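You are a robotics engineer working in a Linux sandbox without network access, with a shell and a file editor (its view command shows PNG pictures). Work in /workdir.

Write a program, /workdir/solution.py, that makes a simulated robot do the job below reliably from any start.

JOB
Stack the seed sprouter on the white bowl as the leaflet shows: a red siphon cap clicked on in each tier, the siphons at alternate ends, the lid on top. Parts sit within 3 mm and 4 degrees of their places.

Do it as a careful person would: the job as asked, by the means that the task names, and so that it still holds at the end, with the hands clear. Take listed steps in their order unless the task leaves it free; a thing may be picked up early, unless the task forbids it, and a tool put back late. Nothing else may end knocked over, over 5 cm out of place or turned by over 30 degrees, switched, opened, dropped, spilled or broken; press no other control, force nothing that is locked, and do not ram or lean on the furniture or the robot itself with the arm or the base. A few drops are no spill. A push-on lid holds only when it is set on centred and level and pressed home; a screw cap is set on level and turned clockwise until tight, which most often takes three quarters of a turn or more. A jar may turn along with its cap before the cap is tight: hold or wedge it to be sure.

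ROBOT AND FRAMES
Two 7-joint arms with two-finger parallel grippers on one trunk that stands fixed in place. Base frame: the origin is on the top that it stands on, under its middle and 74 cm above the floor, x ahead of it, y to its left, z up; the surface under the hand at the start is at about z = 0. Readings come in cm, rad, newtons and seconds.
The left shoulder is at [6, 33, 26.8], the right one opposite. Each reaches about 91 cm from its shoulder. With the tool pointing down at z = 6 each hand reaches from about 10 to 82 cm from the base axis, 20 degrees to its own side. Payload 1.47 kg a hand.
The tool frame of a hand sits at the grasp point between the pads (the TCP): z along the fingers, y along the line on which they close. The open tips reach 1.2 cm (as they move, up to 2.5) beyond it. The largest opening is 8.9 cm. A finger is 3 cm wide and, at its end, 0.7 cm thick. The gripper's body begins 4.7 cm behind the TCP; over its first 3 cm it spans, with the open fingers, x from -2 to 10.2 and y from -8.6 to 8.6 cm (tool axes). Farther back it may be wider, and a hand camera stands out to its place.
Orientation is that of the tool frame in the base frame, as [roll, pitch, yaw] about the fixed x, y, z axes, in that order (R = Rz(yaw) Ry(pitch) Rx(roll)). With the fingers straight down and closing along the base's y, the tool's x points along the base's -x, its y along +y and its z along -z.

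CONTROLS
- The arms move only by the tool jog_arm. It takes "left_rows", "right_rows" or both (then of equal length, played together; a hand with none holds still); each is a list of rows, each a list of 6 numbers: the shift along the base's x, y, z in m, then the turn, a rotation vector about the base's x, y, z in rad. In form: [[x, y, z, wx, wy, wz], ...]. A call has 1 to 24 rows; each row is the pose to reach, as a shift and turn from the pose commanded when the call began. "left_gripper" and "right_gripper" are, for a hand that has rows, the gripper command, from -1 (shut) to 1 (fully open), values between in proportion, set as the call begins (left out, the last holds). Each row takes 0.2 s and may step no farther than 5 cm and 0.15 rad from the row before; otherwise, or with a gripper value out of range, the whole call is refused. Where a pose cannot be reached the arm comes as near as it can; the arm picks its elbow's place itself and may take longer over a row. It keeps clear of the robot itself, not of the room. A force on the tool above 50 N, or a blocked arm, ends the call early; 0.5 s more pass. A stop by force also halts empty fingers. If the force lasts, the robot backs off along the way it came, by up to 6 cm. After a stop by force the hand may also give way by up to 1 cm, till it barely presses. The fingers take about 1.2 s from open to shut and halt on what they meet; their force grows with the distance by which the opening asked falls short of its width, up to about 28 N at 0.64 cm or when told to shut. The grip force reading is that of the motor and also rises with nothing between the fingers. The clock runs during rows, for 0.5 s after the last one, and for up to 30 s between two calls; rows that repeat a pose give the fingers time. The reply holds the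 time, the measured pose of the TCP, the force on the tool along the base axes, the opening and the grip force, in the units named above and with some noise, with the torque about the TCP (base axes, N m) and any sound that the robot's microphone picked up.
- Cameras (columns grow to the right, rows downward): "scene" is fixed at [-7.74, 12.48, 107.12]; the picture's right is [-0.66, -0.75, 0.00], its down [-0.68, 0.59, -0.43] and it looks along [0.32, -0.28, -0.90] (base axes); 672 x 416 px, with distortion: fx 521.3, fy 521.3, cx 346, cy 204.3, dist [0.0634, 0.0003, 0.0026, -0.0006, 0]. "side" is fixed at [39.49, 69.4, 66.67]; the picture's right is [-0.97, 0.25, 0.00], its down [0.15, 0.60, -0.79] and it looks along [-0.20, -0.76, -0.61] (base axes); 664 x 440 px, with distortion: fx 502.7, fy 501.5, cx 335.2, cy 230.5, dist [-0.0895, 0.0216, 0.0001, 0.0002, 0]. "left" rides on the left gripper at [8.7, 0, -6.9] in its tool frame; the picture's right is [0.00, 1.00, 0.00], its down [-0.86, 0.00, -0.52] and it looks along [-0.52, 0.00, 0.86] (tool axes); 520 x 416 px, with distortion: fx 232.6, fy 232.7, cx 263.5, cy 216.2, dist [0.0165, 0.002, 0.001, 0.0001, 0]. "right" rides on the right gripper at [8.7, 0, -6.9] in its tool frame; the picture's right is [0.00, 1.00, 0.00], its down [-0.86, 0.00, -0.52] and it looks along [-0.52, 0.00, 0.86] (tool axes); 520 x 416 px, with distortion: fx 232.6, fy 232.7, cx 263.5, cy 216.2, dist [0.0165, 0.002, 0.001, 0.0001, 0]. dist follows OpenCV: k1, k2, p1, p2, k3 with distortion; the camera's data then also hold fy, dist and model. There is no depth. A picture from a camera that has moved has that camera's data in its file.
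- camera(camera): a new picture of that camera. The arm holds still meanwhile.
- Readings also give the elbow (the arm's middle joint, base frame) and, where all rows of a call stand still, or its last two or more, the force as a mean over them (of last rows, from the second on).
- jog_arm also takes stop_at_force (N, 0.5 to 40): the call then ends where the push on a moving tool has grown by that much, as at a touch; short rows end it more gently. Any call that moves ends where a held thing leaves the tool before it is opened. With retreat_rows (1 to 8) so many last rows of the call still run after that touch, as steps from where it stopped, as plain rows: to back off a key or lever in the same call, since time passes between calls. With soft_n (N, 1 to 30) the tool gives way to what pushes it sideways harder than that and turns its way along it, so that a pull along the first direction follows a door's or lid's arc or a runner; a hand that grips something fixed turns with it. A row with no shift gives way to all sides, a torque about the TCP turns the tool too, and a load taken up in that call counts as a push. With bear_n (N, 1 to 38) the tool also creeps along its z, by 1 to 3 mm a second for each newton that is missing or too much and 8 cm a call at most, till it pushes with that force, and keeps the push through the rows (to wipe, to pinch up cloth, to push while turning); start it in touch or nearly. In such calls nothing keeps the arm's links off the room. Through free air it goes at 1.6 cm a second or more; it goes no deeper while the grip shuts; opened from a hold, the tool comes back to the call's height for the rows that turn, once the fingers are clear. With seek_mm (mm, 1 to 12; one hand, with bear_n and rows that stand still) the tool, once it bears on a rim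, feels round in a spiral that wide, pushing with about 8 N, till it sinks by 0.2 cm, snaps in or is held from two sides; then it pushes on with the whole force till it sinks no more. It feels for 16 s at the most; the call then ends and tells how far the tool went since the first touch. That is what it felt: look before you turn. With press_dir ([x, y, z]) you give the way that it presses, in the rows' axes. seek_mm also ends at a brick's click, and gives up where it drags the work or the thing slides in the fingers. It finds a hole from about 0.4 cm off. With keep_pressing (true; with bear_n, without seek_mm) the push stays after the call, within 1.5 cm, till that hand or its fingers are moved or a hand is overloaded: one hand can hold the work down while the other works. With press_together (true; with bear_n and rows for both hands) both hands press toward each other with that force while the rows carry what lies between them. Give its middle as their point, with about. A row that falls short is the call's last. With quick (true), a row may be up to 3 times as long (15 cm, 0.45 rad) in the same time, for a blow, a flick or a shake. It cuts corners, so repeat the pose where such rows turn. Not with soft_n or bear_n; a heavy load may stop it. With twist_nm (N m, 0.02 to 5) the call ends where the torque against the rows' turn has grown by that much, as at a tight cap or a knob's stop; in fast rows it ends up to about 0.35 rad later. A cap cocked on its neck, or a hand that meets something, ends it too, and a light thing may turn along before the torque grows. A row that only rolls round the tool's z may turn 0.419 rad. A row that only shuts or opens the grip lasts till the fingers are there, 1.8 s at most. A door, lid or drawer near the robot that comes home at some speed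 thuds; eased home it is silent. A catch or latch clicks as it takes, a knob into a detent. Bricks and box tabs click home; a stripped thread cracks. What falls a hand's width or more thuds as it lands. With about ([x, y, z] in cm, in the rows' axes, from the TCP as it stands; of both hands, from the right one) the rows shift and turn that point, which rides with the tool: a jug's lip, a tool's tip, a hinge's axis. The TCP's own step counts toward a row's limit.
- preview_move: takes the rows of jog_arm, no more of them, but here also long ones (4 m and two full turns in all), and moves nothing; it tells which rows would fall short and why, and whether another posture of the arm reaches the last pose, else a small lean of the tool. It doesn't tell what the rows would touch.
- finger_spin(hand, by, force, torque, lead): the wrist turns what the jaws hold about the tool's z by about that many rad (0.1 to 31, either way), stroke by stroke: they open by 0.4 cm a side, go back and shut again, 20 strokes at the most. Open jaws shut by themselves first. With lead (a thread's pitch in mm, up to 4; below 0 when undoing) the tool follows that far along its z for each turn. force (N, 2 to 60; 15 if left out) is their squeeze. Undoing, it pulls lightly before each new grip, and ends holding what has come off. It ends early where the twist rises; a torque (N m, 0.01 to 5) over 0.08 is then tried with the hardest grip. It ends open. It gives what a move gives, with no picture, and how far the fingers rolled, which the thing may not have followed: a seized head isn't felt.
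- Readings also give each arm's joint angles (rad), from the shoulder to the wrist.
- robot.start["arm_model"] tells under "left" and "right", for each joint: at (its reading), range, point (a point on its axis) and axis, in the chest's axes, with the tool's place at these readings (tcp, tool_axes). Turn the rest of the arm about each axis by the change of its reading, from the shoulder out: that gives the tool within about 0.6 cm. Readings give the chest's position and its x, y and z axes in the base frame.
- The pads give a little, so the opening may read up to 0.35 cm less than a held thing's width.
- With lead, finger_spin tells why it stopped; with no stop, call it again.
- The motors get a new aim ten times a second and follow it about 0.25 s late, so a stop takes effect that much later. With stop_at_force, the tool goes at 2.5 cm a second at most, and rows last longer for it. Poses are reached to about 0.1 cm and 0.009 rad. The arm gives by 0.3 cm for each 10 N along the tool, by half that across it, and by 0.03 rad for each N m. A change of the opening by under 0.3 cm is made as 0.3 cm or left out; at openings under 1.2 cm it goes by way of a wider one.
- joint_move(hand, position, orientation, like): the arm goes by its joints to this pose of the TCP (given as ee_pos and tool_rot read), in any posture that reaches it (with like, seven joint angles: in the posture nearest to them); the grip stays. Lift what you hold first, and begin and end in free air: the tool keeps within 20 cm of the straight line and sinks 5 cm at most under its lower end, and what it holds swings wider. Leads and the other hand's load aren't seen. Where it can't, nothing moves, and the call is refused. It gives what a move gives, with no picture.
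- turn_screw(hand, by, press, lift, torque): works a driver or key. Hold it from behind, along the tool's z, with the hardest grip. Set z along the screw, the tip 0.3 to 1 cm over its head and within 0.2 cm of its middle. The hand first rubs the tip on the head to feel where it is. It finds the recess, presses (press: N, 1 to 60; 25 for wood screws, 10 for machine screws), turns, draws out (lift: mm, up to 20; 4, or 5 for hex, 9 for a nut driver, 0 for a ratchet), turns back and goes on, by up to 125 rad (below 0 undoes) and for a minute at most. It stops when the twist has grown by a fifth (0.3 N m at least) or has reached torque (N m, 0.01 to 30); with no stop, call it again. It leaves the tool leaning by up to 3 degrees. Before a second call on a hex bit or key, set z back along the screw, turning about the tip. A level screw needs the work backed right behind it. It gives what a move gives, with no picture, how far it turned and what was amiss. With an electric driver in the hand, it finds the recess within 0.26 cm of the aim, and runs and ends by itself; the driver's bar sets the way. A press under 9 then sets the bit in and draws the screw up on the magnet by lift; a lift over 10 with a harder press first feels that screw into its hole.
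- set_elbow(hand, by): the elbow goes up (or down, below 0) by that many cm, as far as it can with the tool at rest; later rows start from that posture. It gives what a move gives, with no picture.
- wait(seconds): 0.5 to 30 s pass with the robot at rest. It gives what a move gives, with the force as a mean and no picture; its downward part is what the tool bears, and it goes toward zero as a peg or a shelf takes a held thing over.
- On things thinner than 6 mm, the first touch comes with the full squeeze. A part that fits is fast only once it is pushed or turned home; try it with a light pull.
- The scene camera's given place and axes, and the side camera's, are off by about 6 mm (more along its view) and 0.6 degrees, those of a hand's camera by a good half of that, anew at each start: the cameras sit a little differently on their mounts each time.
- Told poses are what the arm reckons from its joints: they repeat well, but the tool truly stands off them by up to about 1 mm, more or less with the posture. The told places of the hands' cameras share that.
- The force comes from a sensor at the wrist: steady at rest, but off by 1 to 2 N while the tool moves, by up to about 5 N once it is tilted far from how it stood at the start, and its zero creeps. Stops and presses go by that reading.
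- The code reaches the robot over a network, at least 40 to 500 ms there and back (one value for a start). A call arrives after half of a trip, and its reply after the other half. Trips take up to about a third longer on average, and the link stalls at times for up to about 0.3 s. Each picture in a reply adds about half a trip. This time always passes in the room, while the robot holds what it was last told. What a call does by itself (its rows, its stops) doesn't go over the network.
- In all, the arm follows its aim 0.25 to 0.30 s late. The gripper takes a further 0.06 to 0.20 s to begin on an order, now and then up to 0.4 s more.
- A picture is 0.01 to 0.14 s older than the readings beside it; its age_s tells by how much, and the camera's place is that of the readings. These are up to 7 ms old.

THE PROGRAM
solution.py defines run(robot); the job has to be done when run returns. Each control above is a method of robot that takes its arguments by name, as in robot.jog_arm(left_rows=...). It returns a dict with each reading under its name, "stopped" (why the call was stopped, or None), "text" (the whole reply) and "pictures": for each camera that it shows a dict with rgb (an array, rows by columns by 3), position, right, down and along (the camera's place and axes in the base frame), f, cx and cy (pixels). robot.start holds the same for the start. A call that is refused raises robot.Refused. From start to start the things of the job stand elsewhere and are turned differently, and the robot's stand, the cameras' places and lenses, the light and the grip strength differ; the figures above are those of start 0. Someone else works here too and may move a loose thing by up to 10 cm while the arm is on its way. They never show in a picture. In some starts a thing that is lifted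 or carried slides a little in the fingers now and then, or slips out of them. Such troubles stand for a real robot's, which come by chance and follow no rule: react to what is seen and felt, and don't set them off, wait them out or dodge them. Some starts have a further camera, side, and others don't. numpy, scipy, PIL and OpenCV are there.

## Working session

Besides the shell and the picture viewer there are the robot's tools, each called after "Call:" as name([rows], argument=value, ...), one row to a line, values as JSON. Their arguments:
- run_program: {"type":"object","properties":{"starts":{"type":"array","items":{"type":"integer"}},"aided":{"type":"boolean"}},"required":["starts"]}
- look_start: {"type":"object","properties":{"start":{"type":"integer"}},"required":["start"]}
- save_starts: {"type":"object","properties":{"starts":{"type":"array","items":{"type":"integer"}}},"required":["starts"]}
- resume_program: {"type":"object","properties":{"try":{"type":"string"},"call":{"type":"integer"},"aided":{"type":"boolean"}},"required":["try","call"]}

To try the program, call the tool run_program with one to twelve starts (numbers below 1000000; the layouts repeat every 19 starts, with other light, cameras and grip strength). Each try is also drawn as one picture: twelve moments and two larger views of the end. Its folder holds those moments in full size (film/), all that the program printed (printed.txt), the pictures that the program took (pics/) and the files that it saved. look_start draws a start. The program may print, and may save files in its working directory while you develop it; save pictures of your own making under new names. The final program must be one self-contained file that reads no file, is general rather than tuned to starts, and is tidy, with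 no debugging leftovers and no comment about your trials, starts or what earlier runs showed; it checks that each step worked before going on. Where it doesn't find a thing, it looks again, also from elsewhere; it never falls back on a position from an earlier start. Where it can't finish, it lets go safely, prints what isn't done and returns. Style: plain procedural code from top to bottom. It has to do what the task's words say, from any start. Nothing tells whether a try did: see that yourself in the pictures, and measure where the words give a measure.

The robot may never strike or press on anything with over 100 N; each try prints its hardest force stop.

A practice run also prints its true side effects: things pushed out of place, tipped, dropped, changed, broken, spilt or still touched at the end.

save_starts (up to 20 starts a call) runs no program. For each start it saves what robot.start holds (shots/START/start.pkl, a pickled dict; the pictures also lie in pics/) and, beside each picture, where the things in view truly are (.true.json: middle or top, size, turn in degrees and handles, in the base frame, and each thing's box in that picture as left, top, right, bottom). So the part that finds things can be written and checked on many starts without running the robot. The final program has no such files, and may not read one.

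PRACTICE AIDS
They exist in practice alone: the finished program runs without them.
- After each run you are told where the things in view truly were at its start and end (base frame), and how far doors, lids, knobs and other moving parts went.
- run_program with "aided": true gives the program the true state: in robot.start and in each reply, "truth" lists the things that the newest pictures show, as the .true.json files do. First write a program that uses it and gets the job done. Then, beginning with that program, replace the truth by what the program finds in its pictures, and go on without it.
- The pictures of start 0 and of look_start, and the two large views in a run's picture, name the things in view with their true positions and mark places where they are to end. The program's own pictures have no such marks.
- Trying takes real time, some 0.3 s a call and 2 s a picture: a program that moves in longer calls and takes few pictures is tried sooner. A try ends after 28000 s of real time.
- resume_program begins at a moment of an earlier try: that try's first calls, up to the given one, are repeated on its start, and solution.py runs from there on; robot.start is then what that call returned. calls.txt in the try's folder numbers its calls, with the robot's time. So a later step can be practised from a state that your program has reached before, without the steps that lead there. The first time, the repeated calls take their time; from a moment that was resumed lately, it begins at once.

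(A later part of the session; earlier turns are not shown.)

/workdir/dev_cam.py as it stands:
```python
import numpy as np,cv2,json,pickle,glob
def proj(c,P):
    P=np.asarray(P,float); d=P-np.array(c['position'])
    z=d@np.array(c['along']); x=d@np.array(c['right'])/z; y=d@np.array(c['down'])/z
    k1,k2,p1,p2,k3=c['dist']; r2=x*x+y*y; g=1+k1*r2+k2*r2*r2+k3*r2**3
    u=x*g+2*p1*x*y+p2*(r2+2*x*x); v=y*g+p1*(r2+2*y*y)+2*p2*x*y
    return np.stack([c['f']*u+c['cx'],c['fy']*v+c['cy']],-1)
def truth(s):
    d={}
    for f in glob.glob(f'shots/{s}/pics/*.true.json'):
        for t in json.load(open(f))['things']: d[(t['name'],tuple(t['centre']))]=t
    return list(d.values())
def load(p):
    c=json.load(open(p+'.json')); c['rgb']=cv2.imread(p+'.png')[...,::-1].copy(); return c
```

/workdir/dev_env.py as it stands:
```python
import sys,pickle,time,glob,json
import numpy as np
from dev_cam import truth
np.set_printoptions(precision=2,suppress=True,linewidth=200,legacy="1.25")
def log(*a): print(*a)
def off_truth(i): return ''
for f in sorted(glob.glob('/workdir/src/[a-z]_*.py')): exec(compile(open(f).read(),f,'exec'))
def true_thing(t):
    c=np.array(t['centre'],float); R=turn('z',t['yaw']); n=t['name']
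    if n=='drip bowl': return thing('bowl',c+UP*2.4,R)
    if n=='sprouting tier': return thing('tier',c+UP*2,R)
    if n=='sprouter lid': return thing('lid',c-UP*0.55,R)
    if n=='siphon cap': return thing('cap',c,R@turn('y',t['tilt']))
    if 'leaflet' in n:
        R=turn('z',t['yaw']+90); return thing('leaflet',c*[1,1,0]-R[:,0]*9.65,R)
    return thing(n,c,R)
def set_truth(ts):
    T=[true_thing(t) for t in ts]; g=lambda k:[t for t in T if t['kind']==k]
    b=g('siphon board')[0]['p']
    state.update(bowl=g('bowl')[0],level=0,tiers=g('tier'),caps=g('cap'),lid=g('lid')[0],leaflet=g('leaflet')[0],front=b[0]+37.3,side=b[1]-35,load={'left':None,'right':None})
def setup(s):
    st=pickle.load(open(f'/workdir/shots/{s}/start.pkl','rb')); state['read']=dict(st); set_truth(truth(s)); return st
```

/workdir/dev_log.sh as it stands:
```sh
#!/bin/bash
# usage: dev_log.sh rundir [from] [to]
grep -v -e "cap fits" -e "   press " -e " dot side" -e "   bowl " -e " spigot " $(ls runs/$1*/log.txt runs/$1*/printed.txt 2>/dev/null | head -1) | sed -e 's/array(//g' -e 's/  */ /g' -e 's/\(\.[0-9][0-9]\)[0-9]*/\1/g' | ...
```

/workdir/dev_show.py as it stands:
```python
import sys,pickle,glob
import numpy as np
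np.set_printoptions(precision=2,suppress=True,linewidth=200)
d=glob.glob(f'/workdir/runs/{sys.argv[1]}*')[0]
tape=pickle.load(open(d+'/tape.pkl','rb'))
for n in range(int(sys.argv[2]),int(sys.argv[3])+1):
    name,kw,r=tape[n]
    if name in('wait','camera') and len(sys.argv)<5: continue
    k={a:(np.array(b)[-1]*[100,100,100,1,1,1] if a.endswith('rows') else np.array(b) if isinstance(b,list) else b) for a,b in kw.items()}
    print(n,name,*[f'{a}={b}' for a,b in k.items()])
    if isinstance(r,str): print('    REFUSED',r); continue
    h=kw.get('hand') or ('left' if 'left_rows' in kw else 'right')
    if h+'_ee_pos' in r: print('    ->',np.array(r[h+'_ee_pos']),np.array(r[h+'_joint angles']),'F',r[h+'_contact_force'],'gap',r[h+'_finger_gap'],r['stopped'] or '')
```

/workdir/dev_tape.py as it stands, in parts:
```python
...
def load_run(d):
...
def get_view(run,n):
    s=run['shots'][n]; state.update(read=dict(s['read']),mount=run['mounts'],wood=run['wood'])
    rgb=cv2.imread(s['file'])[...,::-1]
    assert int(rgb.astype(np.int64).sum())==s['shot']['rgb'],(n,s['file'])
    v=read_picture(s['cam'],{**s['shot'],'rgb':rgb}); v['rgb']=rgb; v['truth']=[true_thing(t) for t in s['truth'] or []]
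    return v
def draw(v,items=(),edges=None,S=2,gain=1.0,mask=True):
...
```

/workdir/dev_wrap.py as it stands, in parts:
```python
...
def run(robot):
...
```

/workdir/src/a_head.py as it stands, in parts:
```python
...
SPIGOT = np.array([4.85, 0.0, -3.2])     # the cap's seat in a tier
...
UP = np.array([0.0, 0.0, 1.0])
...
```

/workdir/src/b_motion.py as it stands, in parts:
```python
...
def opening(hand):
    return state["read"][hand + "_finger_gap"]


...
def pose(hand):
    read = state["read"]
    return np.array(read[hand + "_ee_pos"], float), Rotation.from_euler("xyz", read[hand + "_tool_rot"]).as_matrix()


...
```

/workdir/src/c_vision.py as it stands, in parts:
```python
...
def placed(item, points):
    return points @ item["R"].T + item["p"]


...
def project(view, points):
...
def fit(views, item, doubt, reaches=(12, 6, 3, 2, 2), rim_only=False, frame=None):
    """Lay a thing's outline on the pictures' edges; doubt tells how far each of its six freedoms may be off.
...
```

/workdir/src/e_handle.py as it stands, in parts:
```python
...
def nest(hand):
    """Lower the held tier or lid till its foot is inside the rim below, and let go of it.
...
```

```bash
cd /workdir && cat > /tmp/a.py <<'E'
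import sys,re; sys.path.insert(0,'/workdir')
from dev_env import *
def vecs(l): return [np.array([float(x) for x in s.split()]) for s in re.findall(r'\[([-\d. e]*)\]',l)]
T={'tier':[],'lid':[]}; touch=[]; nest=[]; H={'tier':[],'lid':[]}
for f in sorted(glob.glob('/workdir/runs/0[12][2679]_*/log.txt')+glob.glob('/workdir/runs/01[67]_*/printed.txt')):
    for l in open(f):
        m=re.search(r'on stack (\w+)',l)
        if m and float(re.search(r'found (\S+)',l)[1])>0.7: T[m[1]].append(vecs(l)[0])
        if 'cap touch' in l: touch.append(round(vecs(l)[0][2],2))
        if ' nest ' in l: nest.append(float(re.search(r'nest (\S+)',l)[1]))
        if '   in hand' in l and 'ERR' in l:
            v=vecs(l); k='lid' if abs(v[0][1])<1 else 'tier'
            H[k].append(np.r_[v[1],v[2],float(re.search(r'found (\S+)',l)[1]),v[3]])
            if k=='lid': print(f[14:-8],v[1],v[2],re.search(r'found (\S+)',l)[1],v[3])
for k in T:
    a=np.array(T[k]); a=a[np.abs(a).max(1)<0.5]; print(k,len(a),a.std(0),np.sort(np.abs(a[:,0]))[-8:],np.sort(np.abs(a[:,1]))[-8:])
print(sorted(touch)); print(sorted(nest))
a=np.array(H['tier']); print(np.sqrt((a**2).mean(0)))
E
timeout 300 python /tmp/a.py; W=200 ./dev_log.sh 022_start45 90 160; W=200 ./dev_log.sh 022_start47 120 160;  W=200 ./dev_log.sh 022_start27 95 160; W=200 ./dev_log.sh 019_start10 170 210
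```

```text
017_start12/pri [-0.01  0.02  0.04] [ 0.01 -0.33  0.02] 0.93 [ 0.02 -0.07 -0.08]
019_start10 [ 0.01 -0.03  0.03] [-0.23 -0.2  -0.45] 0.85 [-0.05  0.08  0.02]
019_start11 [ 0.02 -0.01  0.01] [-0.34 -0.05 -0.18] 0.82 [-0.05  0.02 -0.07]
019_start12 [ 0.02 -0.01  0.  ] [ 0.05  0.86 -0.06] 0.93 [ 0.01  0.03 -0.05]
019_start2 [-0.09 -0.05  0.07] [ 0.03 -0.09 -0.22] 0.7 [-0.06  0.06 -0.07]
019_start23 [-0.03 -0.05  0.07] [ 0.15 -0.64 -0.42] 0.93 [-0.07  0.02 -0.1 ]
019_start38 [-0.03  0.02  0.04] [ 0.09 -0.27  0.64] 0.79 [-0.05  0.   -0.07]
019_start8 [-0.05  0.07  0.06] [-0.04 -0.39  0.2 ] 0.84 [-0.03  0.07 -0.06]
022_start27 [-0.12 -0.01 -0.11] [ 0.07  1.11 -4.04] 0.87 [ 0.07  0.01 -0.12]
022_start30 [-0.07 -0.02  0.03] [-0.21 -0.05 -0.51] 0.8 [-0.04  0.08 -0.08]
022_start34 [-0.08 -0.03  0.  ] [-0.18  0.02  0.05] 0.64 [-0.16  0.09 -0.05]
022_start39 [-0.04  0.02 -0.14] [ 0.   -0.3   3.61] 0.95 [ 0.08 -0.04  0.  ]
022_start41 [-0.17  0.   -0.05] [-0.    1.83 -1.49] 0.77 [-0.04  0.18  0.06]
022_start42 [-0.01 -0.04 -0.07] [ 0.03 -0.22 -8.17] 0.86 [-0.08 -0.03 -0.08]
022_start43 [ 0.   -0.03  0.05] [-0.06 -0.41 -0.27] 0.9 [ 0.05  0.08 -0.08]
022_start44 [-0.1  -0.07  0.05] [ 0.04 -0.52 -0.29] 0.89 [-0.05  0.11 -0.05]
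022_start45 [-0.03 -0.04  0.04] [-0.12 -0.33 -0.25] 0.9 [-0.03  0.08 -0.08]
022_start47 [-0.06 -0.02  0.08] [0.18 0.32 0.07] 0.86 [-0.11 -0.02 -0.06]
022_start51 [-0.05 -0.02  0.  ] [ 0.    0.25 -0.2 ] 1.0 [-0.1  -0.12 -0.12]
022_start52 [ 0.05 -0.01 -0.01] [0.09 0.51 0.15] 0.66 [-0.02  0.03 -0.1 ]
tier 77 [0.06 0.06 0.03] [0.1  0.11 0.11 0.11 0.11 0.12 0.14 0.17] [0.09 0.09 0.09 0.09 0.1  0.14 0.15 0.18]
lid 19 [0.07 0.08 0.04] [0.09 0.09 0.09 0.1  0.11 0.11 0.11 0.14] [0.08 0.08 0.09 0.1  0.11 0.12 0.12 0.14]
[-0.02, 0.02, 0.02, 0.04, 0.04, 0.05, 0.05, 0.06, 0.06, 0.06, 0.06, 0.06, 0.07, 0.07, 0.08, 0.08, 0.09, 0.09, 0.09, 0.1, 0.1, 0.1, 0.1, 0.1, 0.1, 0.1, 0.1, 0.11, 0.11, 0.11, 0.11, 0.11, 0.12, 0.12, 0.12, 0.13, 0.13, 0.13, 0.13, 0.13, 0.13, 0.14, 0.15, 0.16, 0.16, 0.16, 0.16, 0.16, 0.16, 0.17, 0.17, 0.17, 0.17, 0.17, 0.2, 0.2, 0.21, 0.21, 0.21, 0.22, 0.22, 0.22, 0.23, 0.24, 0.24, 0.31, 0.31, 0.35, 0.38, 0.8, 1.04]
[-0.13, -0.1, -0.08, -0.08, -0.08, -0.08, -0.08, -0.08, -0.07, -0.07, -0.07, -0.07, -0.07, -0.06, -0.06, -0.06, -0.05, -0.05, -0.04, -0.04, -0.04, -0.04, -0.04, -0.03, -0.03, -0.03, -0.03, -0.03, -0.03, -0.02, -0.02, -0.02, -0.02, -0.02, -0.02, -0.02, -0.02, -0.02, -0.02, -0.01, -0.01, -0.01, -0.01, -0.01, -0.01, -0.01, -0.01, -0.01, -0.01, -0.01, -0.0, -0.0, 0.0, 0.0, 0.0, -0.0, -0.0, -0.0, 0.0, -0.0, 0.0, -0.0, 0.0, 0.01, 0.01, 0.01, 0.01, 0.01, 0.01, 0.01, 0.01, 0.01, 0.02, 0.02, 0.02, 0.02, 0.02, 0.02, 0.02, 0.02, 0.02, 0.02, 0.03, 0.03, 0.03, 0.03, 0.03, 0.03, 0.03, 0.05, 0.05, 0.05, 0.07, 0.07, 0.08, 0.09, 0.25]
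[0.09 0.03 0.16 0.14 1.43 0.12 0.96 0.09 0.07 0.06]
[90 127s] on stack tier [ 0.01 -0.01 -0.02] yaw 0.1 tilt 0.56 found 0.93 0.04 ERR [-0.02 -0.01 0.02] yaw -0 tilt 0
[90 127s] STEP fit_siphon 0 level 1
[96 133s] cap [ 29.04 -17.44 1.76] [ 0.92 -0.39 0. ] found 0.75 0.05 ERR [ 0.04 -0.04 0.06] yaw 0 tilt 90
[96 133s] end 1.0 facing 0.46 ratio 0.4
[99 139s] cap [ 29.05 -17.45 1.78] [ 0.92 -0.39 0. ] found 0.83 0.03 ERR [ 0.05 -0.05 0.08] yaw 0 tilt 90
[99 139s] end 1.0 facing 0.46 ratio 0.39
[99 139s] end -1.0 facing 0.56 ratio 1.09
[99 139s] cap plan ('right', 2.99, 60, [-0.1 , 0. , 2.65]), [ 0.87, -0. , -0.5 ]), [ 0.92, -0.54, 0.01, 3.01, -0.83, 0.71, -1.16]))
[103 144s] cap from hover [-0.04 0.01 -0.03] found 0.96 ERR [ 0. -0.04 0.05] yaw 0 tilt 90
[106 151s] lowered [ 0.05 -0.08 0.07] [ 3.3 -0.3 -0.1] False
[107 153s] shut 1.67 [ 3.3 -0.4 -0.9] [ 0.01 -0. 2.64]
[113 166s] lowered [ 0.01 -0.03 0.81] [-6.3 0.2 3.8] True
[113 166s] set down 0.21 1.67
[125 181s] cap [ 39.88 -22.32 1.99] [0. 0. 1.] found 0.92 0.06 ERR [-0.02 -0.02 -0.01] yaw 0 tilt 0
[125 181s] end 1.0 facing 1.0 ratio 1.24
[125 181s] end 1.0 facing 0.83 ratio 1.25
[125 181s] cap plan ('right', 0.78, None, [0. , 0. , 2.3]), [ 0., 0., -1.]), [ 0.31, -0.15, 0. , 2.63, 0. , 0.67, -1. ]))
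[129 186s] cap from hover [-0.02 -0.01 -0.01] found 0.9 ERR [-0.04 -0.03 -0.02] yaw 0 tilt 0
[131 192s] lowered [0.02 0.01 0.07] [0.3 0.3 0.1] False
[132 193s] shut 1.67 [0.2 0.3 0.2] [-0.01 -0. 2.37]
[137 199s] stack [34.5 -4.85 8.2 ] -88.04 shift [ 0.03 -0.05 -0.02] found 1.0 0.02 tilt 0.04 ERR [ 0.01 -0.04 -0. ] yaw -0 tilt 0
[143 205s] cap in hand [-0. -0. 0.] found 0.0 ERR [ 0.02 -0.04 -5.16] yaw 0 tilt 2
[153 224s] stack [34.5 -4.83 8.21] -88.07 shift [-0.01 0.02 0.01] found 0.93 0.02 tilt 0.03 ERR [-0. -0.03 0.01] yaw -0 tilt 0
[159 232s] survey ('lid', [ 40.8, -43.9, 1.8]), 1.0) ('tier', [38.4, 12.5, 4.9]), 0.81) ('tier', [32.4, 31.3, 4.9]), 0.78) ('tier', [ 40.8, -43.5, 4.9]), 0.65) ('tier', [35.2, -6.3, 4.9]), 0.42) ('tie
[159 232s] STEP fit_siphon 1 level 1
[121 180s] lowered [0.01 0.01 0.74] [0. 0.2 0.2] True
[121 180s] set down 0.14 1.67
[133 196s] cap [ 39.94 -22.76 1.92] [0. 0. 1.] found 0.99 0.06 ERR [-0.06 0.04 -0.08] yaw 0 tilt 0
[133 196s] end 1.0 facing 1.0 ratio 1.34
[133 196s] end 1.0 facing 0.83 ratio 1.0
[133 196s] cap plan ('right', 0.5, None, [0. , 0. , 2.3]), [ 0., 0., -1.]), [ 0.29, -0.16, -0. , 2.63, -0. , 0.67, -0.49]))
[137 201s] cap from hover [-0.01 -0.02 -0.01] found 0.94 ERR [-0.07 0.01 -0.09] yaw 0 tilt 0
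[142 210s] lowered [ 0.1 -0.01 0.03] [-0.2 0. 0.2] False
[143 211s] shut 1.67 [-0.3 0. -0.1] [-0.07 -0. 2.32]
[145 213s] STOPPED jog_arm stopped in row 4 (right hand): the held thing left the tool; the commanded pose is now the measured one
[151 222s] stack [32.92 -4.75 8.17] -53.98 shift [0.01 0. 0.01] found 0.96 0.02 tilt 0.02 ERR [-0.08 0.05 -0.03] yaw 0 tilt 0
[157 228s] survey ('lid', [ 37.6, -40.3, 1.8]), 0.99) ('tier', [45.6, 27.3, 4.9]), 0.92) ('tier', [36.4, 12.5, 4.9]), 0.83) ('tier', [ 37.6, -39.9, 4.9]), 0.66) ('tier', [33.2, -2.7, 4.9]), 0.42) ('ti
[157 228s] STEP fit_siphon 1 level 1
[95 174s] shut 0.27 [-0.2 0.1 0. ] [2.04 4.86 0.41]
[100 181s] stack [26.42 11.13 4.83] -36.75 shift [ 0. -0.09 0.03] found 1.0 0.04 tilt 0.14 ERR [ 0.01 -0.07 0.03] yaw 0 tilt 0
[106 190s] in hand [2.06 4.88 0.38] shift [ 0.02 0.02 -0.03] turn [ 0.13 -0.3 0.19] found 0.98 0.09 ERR [ 0.02 -0.08 -0.02] yaw -0 tilt 0
[108 196s] lowered [-0. 0.08 0.38] [-0.2 0.2 0.3] True
[108 196s] nest -0.02 [0.05, -0.01, -0.01]
[114 206s] on stack tier [-0.07 0.09 -0.02] yaw -0.05 tilt 0.27 found 0.96 0.03 ERR [0.01 0.03 0.01] yaw 0 tilt 0
[114 206s] STEP fit_siphon 0 level 1
[123 219s] cap [19.4 -1.9 1.7] [0.54 0.84 0. ] found 0.94 0.05 ERR [ 0. 0. -0.] yaw 0 tilt 90
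[123 219s] end 1.0 facing 0.57 ratio 1.15
[123 219s] cap plan ('right', 4.58, 0, [ 0. , -0. , 1.8]), [ 1., 0., -0.]), [ 1.16, -0.2 , -0. , 2.69, -0. , 0.65, 0.16]))
[127 226s] cap from hover [-0.03 -0.03 -0.01] found 1.0 ERR [-0.03 -0.02 -0.01] yaw 0 tilt 90
[130 234s] lowered [-0.03 0. -0. ] [-0.2 0.3 -0.3] False
[131 236s] shut 1.68 [-0.2 0.2 -0.4] [0.04 0. 1.77]
[136 248s] lowered [-0.01 0.03 1.23] [-0.3 0.3 -0.3] True
[136 248s] set down 0.63 0.47
[144 260s] stack [26.46 11.22 8.21] -36.75 shift [ 0.04 -0.02 -0.01] found 0.95 0.02 tilt 0.03 ERR [0.06 0.02 0.01] yaw 0 tilt 0
[155 278s] survey ('lid', [ 29.6, -23.5, 1.8]), 0.97) ('tier', [26.4, 28.1, 4.9]), 0.89) ('tier', [30. , 46.9, 4.9]), 0.68) ('tier', [ 30. , -22.7, 4.9]), 0.56) ('tier', [29.2, 8.5, 4.9]), 0.44) ('tie
[155 278s] STEP fit_siphon 1 level 1
[172 255s] on stack tier [ 0.03 -0.01 0.05] yaw 0.15 tilt 0.41 found 0.97 0.03 ERR [-0.02 -0.02 0.02] yaw 0 tilt 0
[172 255s] STEP fit_siphon 0 level 2
[178 264s] cap [ 18.26 -20.89 1.63] [0.88 0.48 0. ] found 0.97 0.05 ERR [ 0.06 0.01 -0.07] yaw 0 tilt 90
[178 264s] end 1.0 facing 0.49 ratio 0.38
[181 267s] cap [ 18.27 -20.86 1.68] [0.88 0.48 0. ] found 0.9 0.04 ERR [ 0.07 0.04 -0.02] yaw 0 tilt 90
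[181 267s] end 1.0 facing 0.49 ratio 0.36
[181 267s] end 1.0 facing 0.5 ratio 0.41
[181 267s] cap plan ('right', 5.74, -30, [0.65, 0. , 2.15]), [-0.87, 0. , 0.5 ]), [ 0.66, -0.33, 0.01, 2.78, 0.09, 1.21, 0.11]))
[185 273s] cap from hover [-0.13 -0.03 -0.01] found 0.92 ERR [-0.05 0. -0.03] yaw 0 tilt 90
[190 282s] lowered [ 0.04 0.03 -0.04] [-0.2 0.2 0.2] False
[191 283s] shut 0.0 [-0.4 0.2 0.3] [0.59 0. 2.12]
[199 293s] stack [23.7 5. 11.63] -76.99 shift [0.02 0.03 0.01] found 0.97 0.02 tilt 0.05 ERR [-0. 0. 0.03] yaw 0 tilt 0
[206 301s] survey ('lid', [ 32. , -32.3, 1.8]), 0.98) ('tier', [27.6, 34.9, 4.9]), 0.62) ('tier', [ 32.4, -31.5, 4.9]), 0.5) ('tier', [ 6. , -32.7, 4.9]), 0.43) ('tier', [22.4, 8.1, 4.9]), 0.41) ('tie
[206 301s] STEP fit_siphon 1 level 2
```

```bash
cd /workdir && cat > dev_pic.py <<'E'
from dev_tape import *
ims=[]
for a in sys.argv[1:]:
    r,n=a.split(':'); run=load_run(r); n=min(run['shots'],key=lambda k:abs(k-int(n))); v=get_view(run,n)
    im=draw(v,S=1,gain=1.4,mask=False); cv2.putText(im,f'{r}:{n}',(5,15),0,0.5,(0,255,255),1); ims.append(im)
    print(r,n,[(t['name'][:10],t['centre'],t['yaw'],t['tilt']) for t in run['shots'][n]['truth'] or [] if 'cap' in t['name']],pose(v['name'])[0],opening(v['name']))
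while len(ims)%2: ims.append(ims[0]*0)
cv2.imwrite('v/p.png',np.vstack([np.hstack(ims[k:k+2]) for k in range(0,len(ims),2)]))
E
timeout 200 python dev_pic.py 022_start45:137 022_start45:143 022_start27:144 022_start27:155 019_start10:185 019_start10:203; python dev_show.py 022_start45 131 150 | cut -c1-170; python dev_show.py 022_start27 130 140 | cut -c1-170; W=200 ./dev_log.sh 022_start27 155 175;  W=200 ./dev_log.sh 019_start10 206 222; W=200 ./dev_log.sh 022_start47 157 172
```

```text
022_start45 137 [('siphon cap', [34.8, -7.1, 14.0], 7.0, 0), ('siphon cap', [27.9, -29.3, 2.0], -88.0, 0), ('siphon cap', [21.7, -36.1, 0.9], 56.0, 90)] [34.82 -7.05 16.35] 1.67
022_start45 143 [('siphon cap', [34.7, -9.7, 15.4], -14.0, 2), ('siphon cap', [27.9, -29.3, 2.0], -88.0, 0), ('siphon cap', [21.7, -36.1, 0.9], 56.0, 90)] [34.72 -9.72 12.61] 1.33
022_start27 144 [('siphon cap', [32.0, -4.4, 2.0], -21.0, 180), ('siphon cap', [17.8, -13.7, 2.0], -90.0, 0), ('siphon cap', [10.7, -23.7, 0.9], 44.0, 90)] [22.95  5.09 17.68] 8.89
022_start27 155 [('siphon cap', [32.0, -4.4, 2.0], -21.0, 180), ('siphon cap', [17.8, -13.7, 2.0], -90.0, 0), ('siphon cap', [10.7, -23.7, 0.9], 44.0, 90)] [31.97 28.42 37.69] 8.89
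019_start10 185 [('siphon cap', [22.6, 9.7, 6.1], -164.0, 0), ('siphon cap', [18.2, -20.9, 1.7], -61.0, 90), ('siphon cap', [10.3, -23.3, 0.9], -70.0, 90)] [ 18.79 -20.6    9.55] 3.19
019_start10 204 [('siphon cap', [22.6, 9.7, 6.1], -164.0, 0), ('siphon cap', [20.7, -27.6, 1.7], -167.0, 90), ('siphon cap', [10.3, -23.3, 0.9], -70.0, 90)] [ 31.97 -28.37  37.72] 8.83
131 jog_arm right_rows=[ 0.02 -0.   -1.19  0.   -0.    0.  ] stop_at_force=3.5
    -> [ 39.88 -22.32   4.35] [ 0.3   0.01  0.    2.66 -0.    0.47 -1.  ] F [0.3, 0.3, 0.1] gap 3.23 
132 jog_arm right_rows=[0. 0. 0. 0. 0. 0.] right_gripper=-1.0
    -> [ 39.88 -22.32   4.35] [ 0.3   0.01  0.    2.66 -0.    0.47 -1.  ] F [0.2, 0.3, 0.2] gap 1.67 
133 jog_arm right_rows=[0. 0. 1. 0. 0. 0.]
    -> [ 39.88 -22.33   5.35] [ 0.3  -0.02  0.01  2.66 -0.    0.51 -1.  ] F [0.0, 0.1, -0.3] gap 1.67 
134 jog_arm right_rows=[-0.02 -0.    4.32  0.    0.    0.  ]
    -> [ 39.83 -22.35   9.63] [ 0.3  -0.15  0.01  2.63  0.    0.67 -1.  ] F [0.6, 0.3, -0.4] gap 1.67 
135 joint_move hand=right position=[34.79 -6.93 16.35] like=[ 0.71 -0.19  0.03  2.44  0.    0.89 -0.98] orientation=[3.14 0.   1.72]
    -> [34.83 -7.06 16.34] [ 0.68 -0.19  0.05  2.44  0.01  0.89 -0.99] F [0.4, 0.5, -0.1] gap 1.67 
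138 jog_arm right_rows=[-0.15 -2.63 -2.   -0.    0.    0.  ]
    -> [34.71 -9.49 14.39] [ 0.66 -0.21  0.02  2.52  0.    0.83 -1.03] F [0.0, 0.5, 0.4] gap 1.33 
139 jog_arm right_rows=[-0.04 -0.19 -1.72 -0.    0.    0.  ]
    -> [34.61 -9.74 12.63] [ 0.66 -0.18  0.02  2.55  0.    0.77 -1.03] F [0.4, 0.1, 0.2] gap 1.33 
140 jog_arm right_rows=[ 0.06  0.06  0.04 -0.    0.    0.  ]
    -> [34.63 -9.67 12.71] [ 0.66 -0.18  0.02  2.55  0.    0.77 -1.03] F [0.2, 0.2, 0.2] gap 1.33 
141 jog_arm right_rows=[ 0.04 -0.01 -0.04 -0.    0.    0.  ]
    -> [34.73 -9.73 12.6 ] [ 0.66 -0.18  0.02  2.55  0.    0.77 -1.04] F [0.0, -0.1, -0.2] gap 1.33 
144 joint_move hand=right position=[ 39.85 -22.29   9.77] like=[ 0.31 -0.16 -0.    2.63 -0.    0.67 -1.  ] orientation=[-3.14  0.    1.31]
    -> [ 39.85 -22.36   9.74] [ 0.32 -0.15 -0.01  2.63 -0.    0.67 -1.  ] F [-0.1, 0.2, 0.0] gap 1.33 
145 jog_arm right_rows=[ 0.  0. -4.  0.  0.  0.] stop_at_force=3.5
    -> [ 39.86 -22.28   5.77] [ 0.32 -0.04 -0.01  2.66  0.    0.53 -1.  ] F [0.1, 0.1, -0.5] gap 1.33 
146 jog_arm right_rows=[ 0.  0. -4.  0.  0.  0.] stop_at_force=3.5
    -> [ 39.9  -22.23   3.24] [ 0.32  0.05 -0.01  2.66  0.    0.43 -1.  ] F [0.3, -0.1, 0.3] gap 1.33 stopped in row 15 (right hand): the force on the tool changed by as 
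147 jog_arm right_rows=[0. 0. 0. 0. 0. 0.] right_gripper=-0.4382022471910113
    -> [ 39.98 -22.22   3.39] [ 0.32  0.04 -0.01  2.66  0.    0.44 -1.  ] F [0.0, 0.1, 3.5] gap 2.51 
148 jog_arm right_rows=[0.  0.  3.5 0.  0.  0. ]
    -> [ 39.85 -22.29   6.77] [ 0.31 -0.07 -0.01  2.65  0.    0.56 -1.  ] F [-0.1, -0.4, -0.6] gap 2.51 
149 jog_arm right_rows=[0.  0.  2.5 0.  0.  0. ]
    -> [ 39.92 -22.26   9.29] [ 0.31 -0.14 -0.01  2.63 -0.    0.65 -1.  ] F [-0.1, -0.1, 0.1] gap 2.51 
150 joint_move hand=right position=[36.44 -8.19 15.83] like=[ 0.44 -0.11 -0.02  2.43  0.66  1.   -2.09] orientation=[-3.14 -0.54  2.09]
    -> [36.38 -8.14 15.87] [ 0.5  -0.12 -0.07  2.44  0.65  0.99 -2.08] F [-2.6, -0.5, 1.0] gap 2.51 
130 jog_arm right_rows=[-0.01 -0.04 -1.25  0.    0.   -0.  ] stop_at_force=3.5
    -> [19.34 -1.92  3.48] [ 1.17 -0.01 -0.    2.72 -0.    0.43  0.15] F [-0.2, 0.3, -0.3] gap 3.16 
131 jog_arm right_rows=[0. 0. 0. 0. 0. 0.] right_gripper=-1.0
    -> [19.32 -1.94  3.46] [ 1.17 -0.01 -0.    2.72 -0.    0.43  0.15] F [-0.2, 0.2, -0.4] gap 1.68 
132 jog_arm right_rows=[0. 0. 1. 0. 0. 0.]
    -> [19.33 -1.93  4.5 ] [ 1.17 -0.04  0.    2.72 -0.    0.47  0.15] F [-0.4, 0.3, -0.6] gap 1.68 
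133 jog_arm right_rows=[0.04 0.01 4.72 0.   0.   0.  ]
    -> [19.37 -1.92  9.16] [ 1.16 -0.2   0.01  2.69  0.    0.65  0.15] F [-0.3, 0.2, -0.6] gap 1.68 
134 joint_move hand=right position=[24.81 -4.06  9.17] like=[ 0.99 -0.17  0.    2.67  0.    0.65 -0.04] orientation=[3.14 0.   1.03]
    -> [24.84 -4.08  9.19] [ 0.97 -0.17  0.02  2.67  0.    0.65 -0.04] F [-0.4, 0.3, -0.4] gap 1.68 
135 joint_move hand=right position=[29.93 -7.17  9.17] like=[ 0.82 -0.15  0.    2.65  0.    0.65 -0.22] orientation=[ 3.14 -0.    1.05]
    -> [29.89 -7.19  9.17] [ 0.89 -0.15 -0.07  2.65 -0.02  0.65 -0.2 ] F [-0.5, 0.3, -0.6] gap 1.68 
136 jog_arm right_rows=[ 0.04  0.02 -5.06  0.   -0.    0.  ] stop_at_force=4.0
    -> [29.92 -7.14  4.14] [ 0.89  0.01 -0.07  2.68  0.01  0.46 -0.23] F [-0.3, 0.3, -0.3] gap 0.47 stopped in row 15 (right hand): the held thing left the tool; the comm
137 jog_arm right_rows=[0. 0. 0. 0. 0. 0.] right_gripper=-0.4382022471910113
    -> [29.92 -7.15  4.14] [ 0.89  0.01 -0.07  2.68  0.01  0.46 -0.23] F [-0.3, 0.3, -0.3] gap 2.5 
138 jog_arm right_rows=[0.  0.  3.5 0.  0.  0. ]
    -> [29.85 -7.2   7.62] [ 0.88 -0.11 -0.06  2.66 -0.    0.59 -0.22] F [-0.4, 0.4, -0.4] gap 2.5 
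139 jog_arm right_rows=[0.  0.  2.5 0.  0.  0. ]
    -> [29.88 -7.14 10.14] [ 0.88 -0.18 -0.06  2.64 -0.01  0.68 -0.21] F [-0.2, 0.2, -0.6] gap 2.5 
140 joint_move hand=right position=[27.28 -0.72 13.72] like=[ 1.02 -0.21 -0.03  2.58 -0.02  0.67 -0.04] orientation=[ 3.13 -0.11  1.05]
    -> [27.23 -0.69 13.71] [ 0.94 -0.21  0.05  2.58  0.01  0.67 -0.06] F [-0.1, 0.4, -0.6] gap 2.5 
[155 278s] survey ('lid', [ 29.6, -23.5, 1.8]), 0.97) ('tier', [26.4, 28.1, 4.9]), 0.89) ('tier', [30. , 46.9, 4.9]), 0.68) ('tier', [ 30. , -22.7, 4.9]), 0.56) ('tier', [29.2, 8.5, 4.9]), 0.44) ('tie
[155 278s] STEP fit_siphon 1 level 1
[163 291s] cap [31.98 -4.36 2.21] [0. 0. 1.] found 0.96 0.05 ERR [-0.02 0.04 0.21] yaw 0 tilt 180
[163 291s] end 1.0 facing 1.0 ratio 0.07
[163 291s] end 1.0 facing 0.81 ratio 0.16
[163 291s] cap plan ('left', 7.01, -30, [-0.35, -0. , 2.55]), [-0.87, -0. , 0.5 ]), [ 1.52, 1.14, -0.64, 1.04, 0.02, 2. , 2.49]))
[168 303s] cap from hover [-0.01 -0.04 -0.01] found 0.81 ERR [-0.03 0. 0.2 ] yaw 0 tilt 180
[173 314s] lowered [ 0. -0.04 0.01] [-2.2 -2.2 3.4] False
[174 316s] shut 1.56 [-1.8 -2.1 3.7] [-0.35 -0. 2.61]
[206 301s] survey ('lid', [ 32. , -32.3, 1.8]), 0.98) ('tier', [27.6, 34.9, 4.9]), 0.62) ('tier', [ 32.4, -31.5, 4.9]), 0.5) ('tier', [ 6. , -32.7, 4.9]), 0.43) ('tier', [22.4, 8.1, 4.9]), 0.41) ('tie
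[206 301s] STEP fit_siphon 1 level 2
[215 315s] cap [ 10.37 -23.31 0.98] [ 0.34 -0.94 0. ] found 0.94 0.05 ERR [ 0.07 -0.01 0.08] yaw 0 tilt 90
[215 315s] cap plan ('right', 11.4, -40, [ 0.45, -0. , 2.45]), [-0.2 , 0.97, 0.17]), [ 0.78, -0.38, 0.04, 2.87, 0.15, 1.34, 0.12]))
[157 228s] survey ('lid', [ 37.6, -40.3, 1.8]), 0.99) ('tier', [45.6, 27.3, 4.9]), 0.92) ('tier', [36.4, 12.5, 4.9]), 0.83) ('tier', [ 37.6, -39.9, 4.9]), 0.66) ('tier', [33.2, -2.7, 4.9]), 0.42) ('ti
[157 228s] STEP fit_siphon 1 level 1
[165 239s] cap [ 40.39 -23.15 1.96] [0. 0. 1.] found 0.95 0.05 ERR [-0.01 0.05 -0.04] yaw 0 tilt 0
[165 239s] end 1.0 facing 1.0 ratio 1.31
[165 239s] end 1.0 facing 0.82 ratio 1.05
[165 239s] cap plan ('left', 0.84, None, [0. , 0. , 2.3]), [ 0., 0., -1.]), [ 1.02, 0.78, -0. , 1.28, 0. , 1.08, -1.6 ]))
[169 245s] cap from hover [-0. 0.04 -0.02] found 1.0 ERR [-0.01 0.08 -0.06] yaw 0 tilt 0
```

View /workdir/v/p.png

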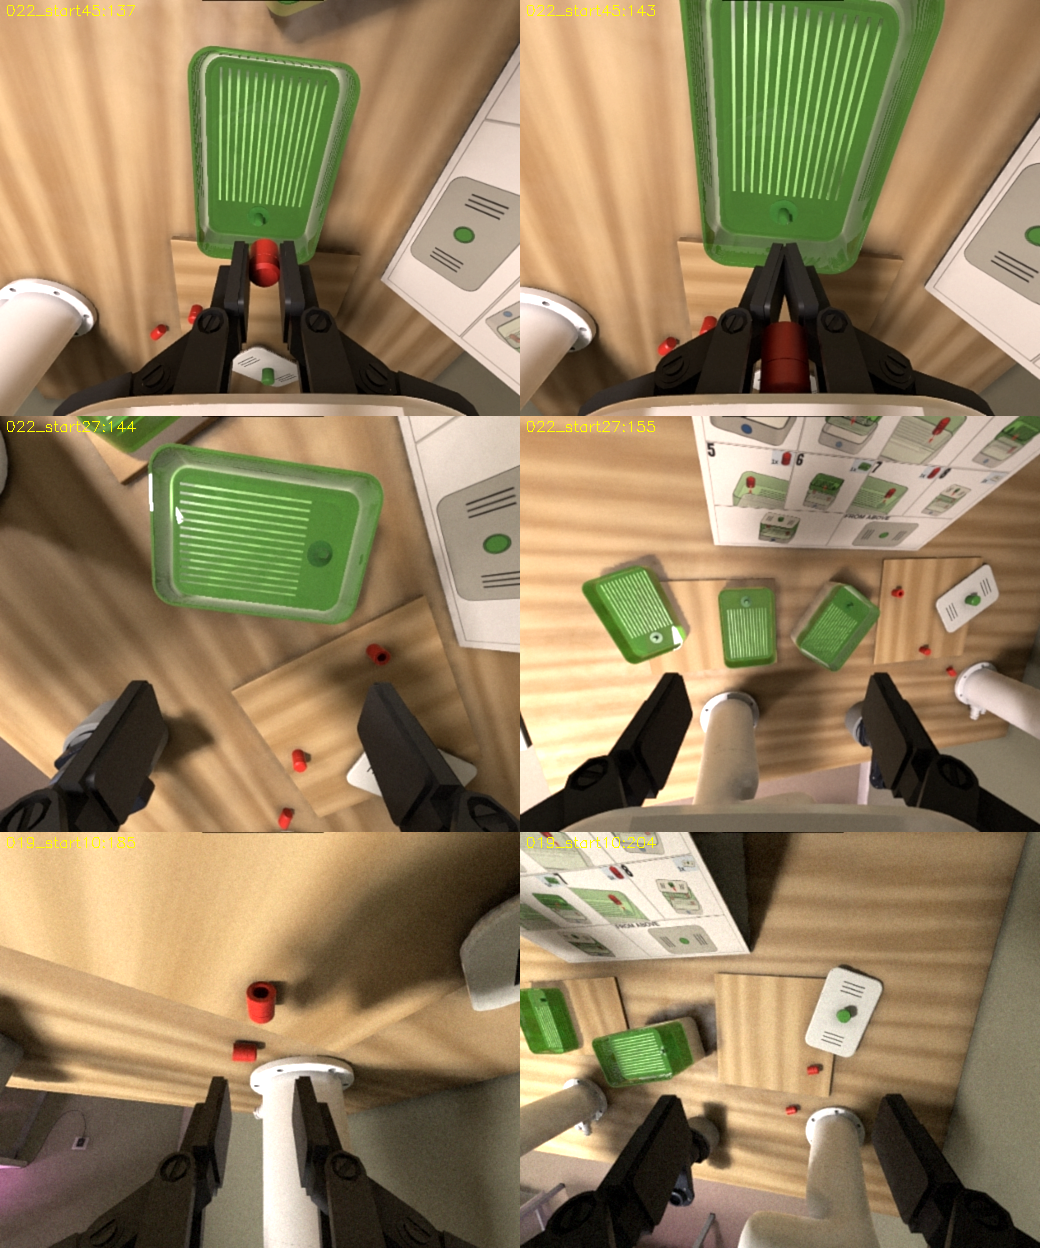

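```bash
cd /workdir && cat > /tmp/a.py <<'E'
import sys; sys.path.insert(0,'/workdir')
from dev_tape import *
ims=[]
for r,n in (('022_start45',143),('022_start45',190),('022_start45',80),('022_start41',166),('022_start41',301),('022_start43',200)):
    run=load_run(r); n=min(run['shots'],key=lambda k:abs(k-n)); v=get_view(run,n)
    t=min([t for t in v['truth'] if t['kind']=='tier'],key=lambda t:np.linalg.norm(t['p']-pose(v['name'])[0]))
    t=fit([v],t,(.3,.3,.1,.01,.01,.02),rim_only=True)
    base=placed(t,SPIGOT); c=project(v,base+UP*0.8); S=10
    x0,y0=int(c[0])-25,int(c[1])-25
    if x0<0 or y0<0 or x0>470 or y0>366: continue
    im=cv2.resize(np.clip(v['rgb'][y0:y0+50,x0:x0+50,::-1]*1.7,0,255).astype(np.uint8),None,fx=S,fy=S,interpolation=cv2.INTER_CUBIC)
    for h in (0,0.5,1,1.5,2):
        q=(project(v,base+UP*h)-[x0,y0]+0.5)*S
        cv2.circle(im,(int(q[0]),int(q[1])),3,(0,0,255),-1)
    a=np.linspace(0,6.28,20)
    for h,rr in((0,0.85),):
        for q in (project(v,base+np.c_[rr*np.cos(a),rr*np.sin(a),0*a+h])-[x0,y0]+0.5)*S: cv2.circle(im,(int(q[0]),int(q[1])),1,(255,255,0),-1)
    ims.append(im)
while len(ims)%3: ims.append(ims[0]*0)
cv2.imwrite('/workdir/v/p.png',np.vstack([np.hstack(ims[k:k+3]) for k in range(0,len(ims),3)]))
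E
timeout 200 python /tmp/a.py; grep -B3 -A6 "cap touch.* 1.04" runs/01[679]*/printed.txt runs/019*/log.txt | cut -c1-200; python dev_show.py 022_start45 190 200 | cut -c1-190
```

```text
runs/019_start2/log.txt-[291 441s]    stack [31.22 -6.96 11.59] -105.11 shift [-0.01  0.   -0.01] found 0.96 0.02 tilt 0.01 ERR [ 0.02  0.04 -0.01] yaw -0 tilt 0
runs/019_start2/log.txt-[297 447s]    cap in hand [-0.05  0.01 -0.04] found 1.0 ERR [ 0.02  0.08 -0.08] yaw 0 tilt 0
runs/019_start2/log.txt-[302 454s]    lowered [-0.03 -0.09  1.44] [0.1 0.  0.5] True
runs/019_start2/log.txt:[302 454s]   cap touch [-0.03 -0.09  1.04] [0.1 0.  0.5]
runs/019_start2/log.txt-[303 472s]   seek [ 0.32 -0.14  0.03] [-5.6  4.7 10.1]
runs/019_start2/log.txt-[309 481s]    stack [30.09 -7.04 11.59] -88.95 shift [-1.13 -0.08 -0.  ] found 0.95 0.02 tilt 0.07 ERR [-0.01  0.07 -0.01] yaw 0 tilt 0
runs/019_start2/log.txt-[309 481s]   cap in tier [ 4.84  0.04 -1.8 ] 2.79
runs/019_start2/log.txt-[315 492s]    lowered [0.02 0.   0.64] [-0.3  0.1  1.2] True
runs/019_start2/log.txt-[316 493s]    press [ 30.22 -11.89  13.14] [-1.   1.5  4.3] 
runs/019_start2/log.txt-[317 494s]    press [ 30.21 -11.89  13.13] [-0.9  1.4  7.1] 
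191 jog_arm left_rows=[-0.01 -0.   -1.21 -0.    0.    0.  ]
    -> [34.52 -9.8  11.46] [ 0.95  0.28  0.03  2.02  0.    0.83 -0.54] F [0.7, 0.3, 0.1] gap 1.67 
192 jog_arm left_rows=[ 0.1   0.08  0.01  0.   -0.01 -0.  ]
    -> [34.59 -9.72 11.45] [ 0.96  0.28  0.03  2.03 -0.01  0.83 -0.52] F [0.8, 0.0, -0.1] gap 1.67 
193 jog_arm left_rows=[ 0.03 -0.   -1.28 -0.    0.   -0.  ] stop_at_force=3.5
    -> [34.75 -9.65 10.18] [ 0.95  0.3   0.03  2.04 -0.01  0.79 -0.53] F [0.6, 0.3, -0.3] gap 1.67 
194 jog_arm left_rows=[-0.13 -0.07 -0.91 -0.    0.   -0.  ] stop_at_force=4.5
    -> [34.62 -9.68  9.24] [ 0.95  0.32  0.03  2.05 -0.01  0.77 -0.54] F [0.8, 2.4, 0.9] gap 1.67 
195 jog_arm left_rows=[-0.   -0.04 -1.17  0.   -0.    0.01] stop_at_force=3.5
    -> [34.59 -9.69  9.27] [ 0.95  0.32  0.04  2.05 -0.01  0.77 -0.54] F [0.4, 0.6, 0.4] gap 1.67 stopped in row 3 (left hand): the force on the tool changed by as much as was asked; the com
196 jog_arm left_rows=[0. 0. 0. 0. 0. 0.] bear_n=10 seek_mm=5
    -> [ 34.7  -10.14   8.34] [ 0.93  0.34  0.06  2.05 -0.02  0.73 -0.52] F [5.1, 0.9, 8.0] gap 1.67 
197 jog_arm left_rows=[0. 0. 0. 0. 0. 0.] left_gripper=-0.4
    -> [ 34.7  -10.14   8.35] [ 0.93  0.34  0.06  2.05 -0.02  0.73 -0.52] F [0.6, 0.1, 0.2] gap 2.62 
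198 jog_arm left_rows=[0.  0.  3.5 0.  0.  0. ]
    -> [34.22 -9.99 11.27] [ 0.93  0.28  0.07  2.03 -0.01  0.82 -0.52] F [0.6, 0.0, 0.0] gap 2.62 
199 joint_move hand=left position=[34.41 -2.24 16.35] like=[ 0.92  0.02 -0.03  2.21  0.    0.91 -0.65] orientation=[-3.14 -0.   -1.54]
    -> [34.35 -2.29 16.36] [ 0.85  0.02  0.04  2.21 -0.    0.91 -0.65] F [0.5, 0.2, 0.1] gap 2.62 
200 jog_arm left_rows=[0. 0. 0. 0. 0. 0.] left_gripper=1.0
    -> [34.35 -2.29 16.36] [ 0.85  0.02  0.04  2.21 -0.    0.91 -0.65] F [0.6, 0.2, 0.1] gap 8.89 
```

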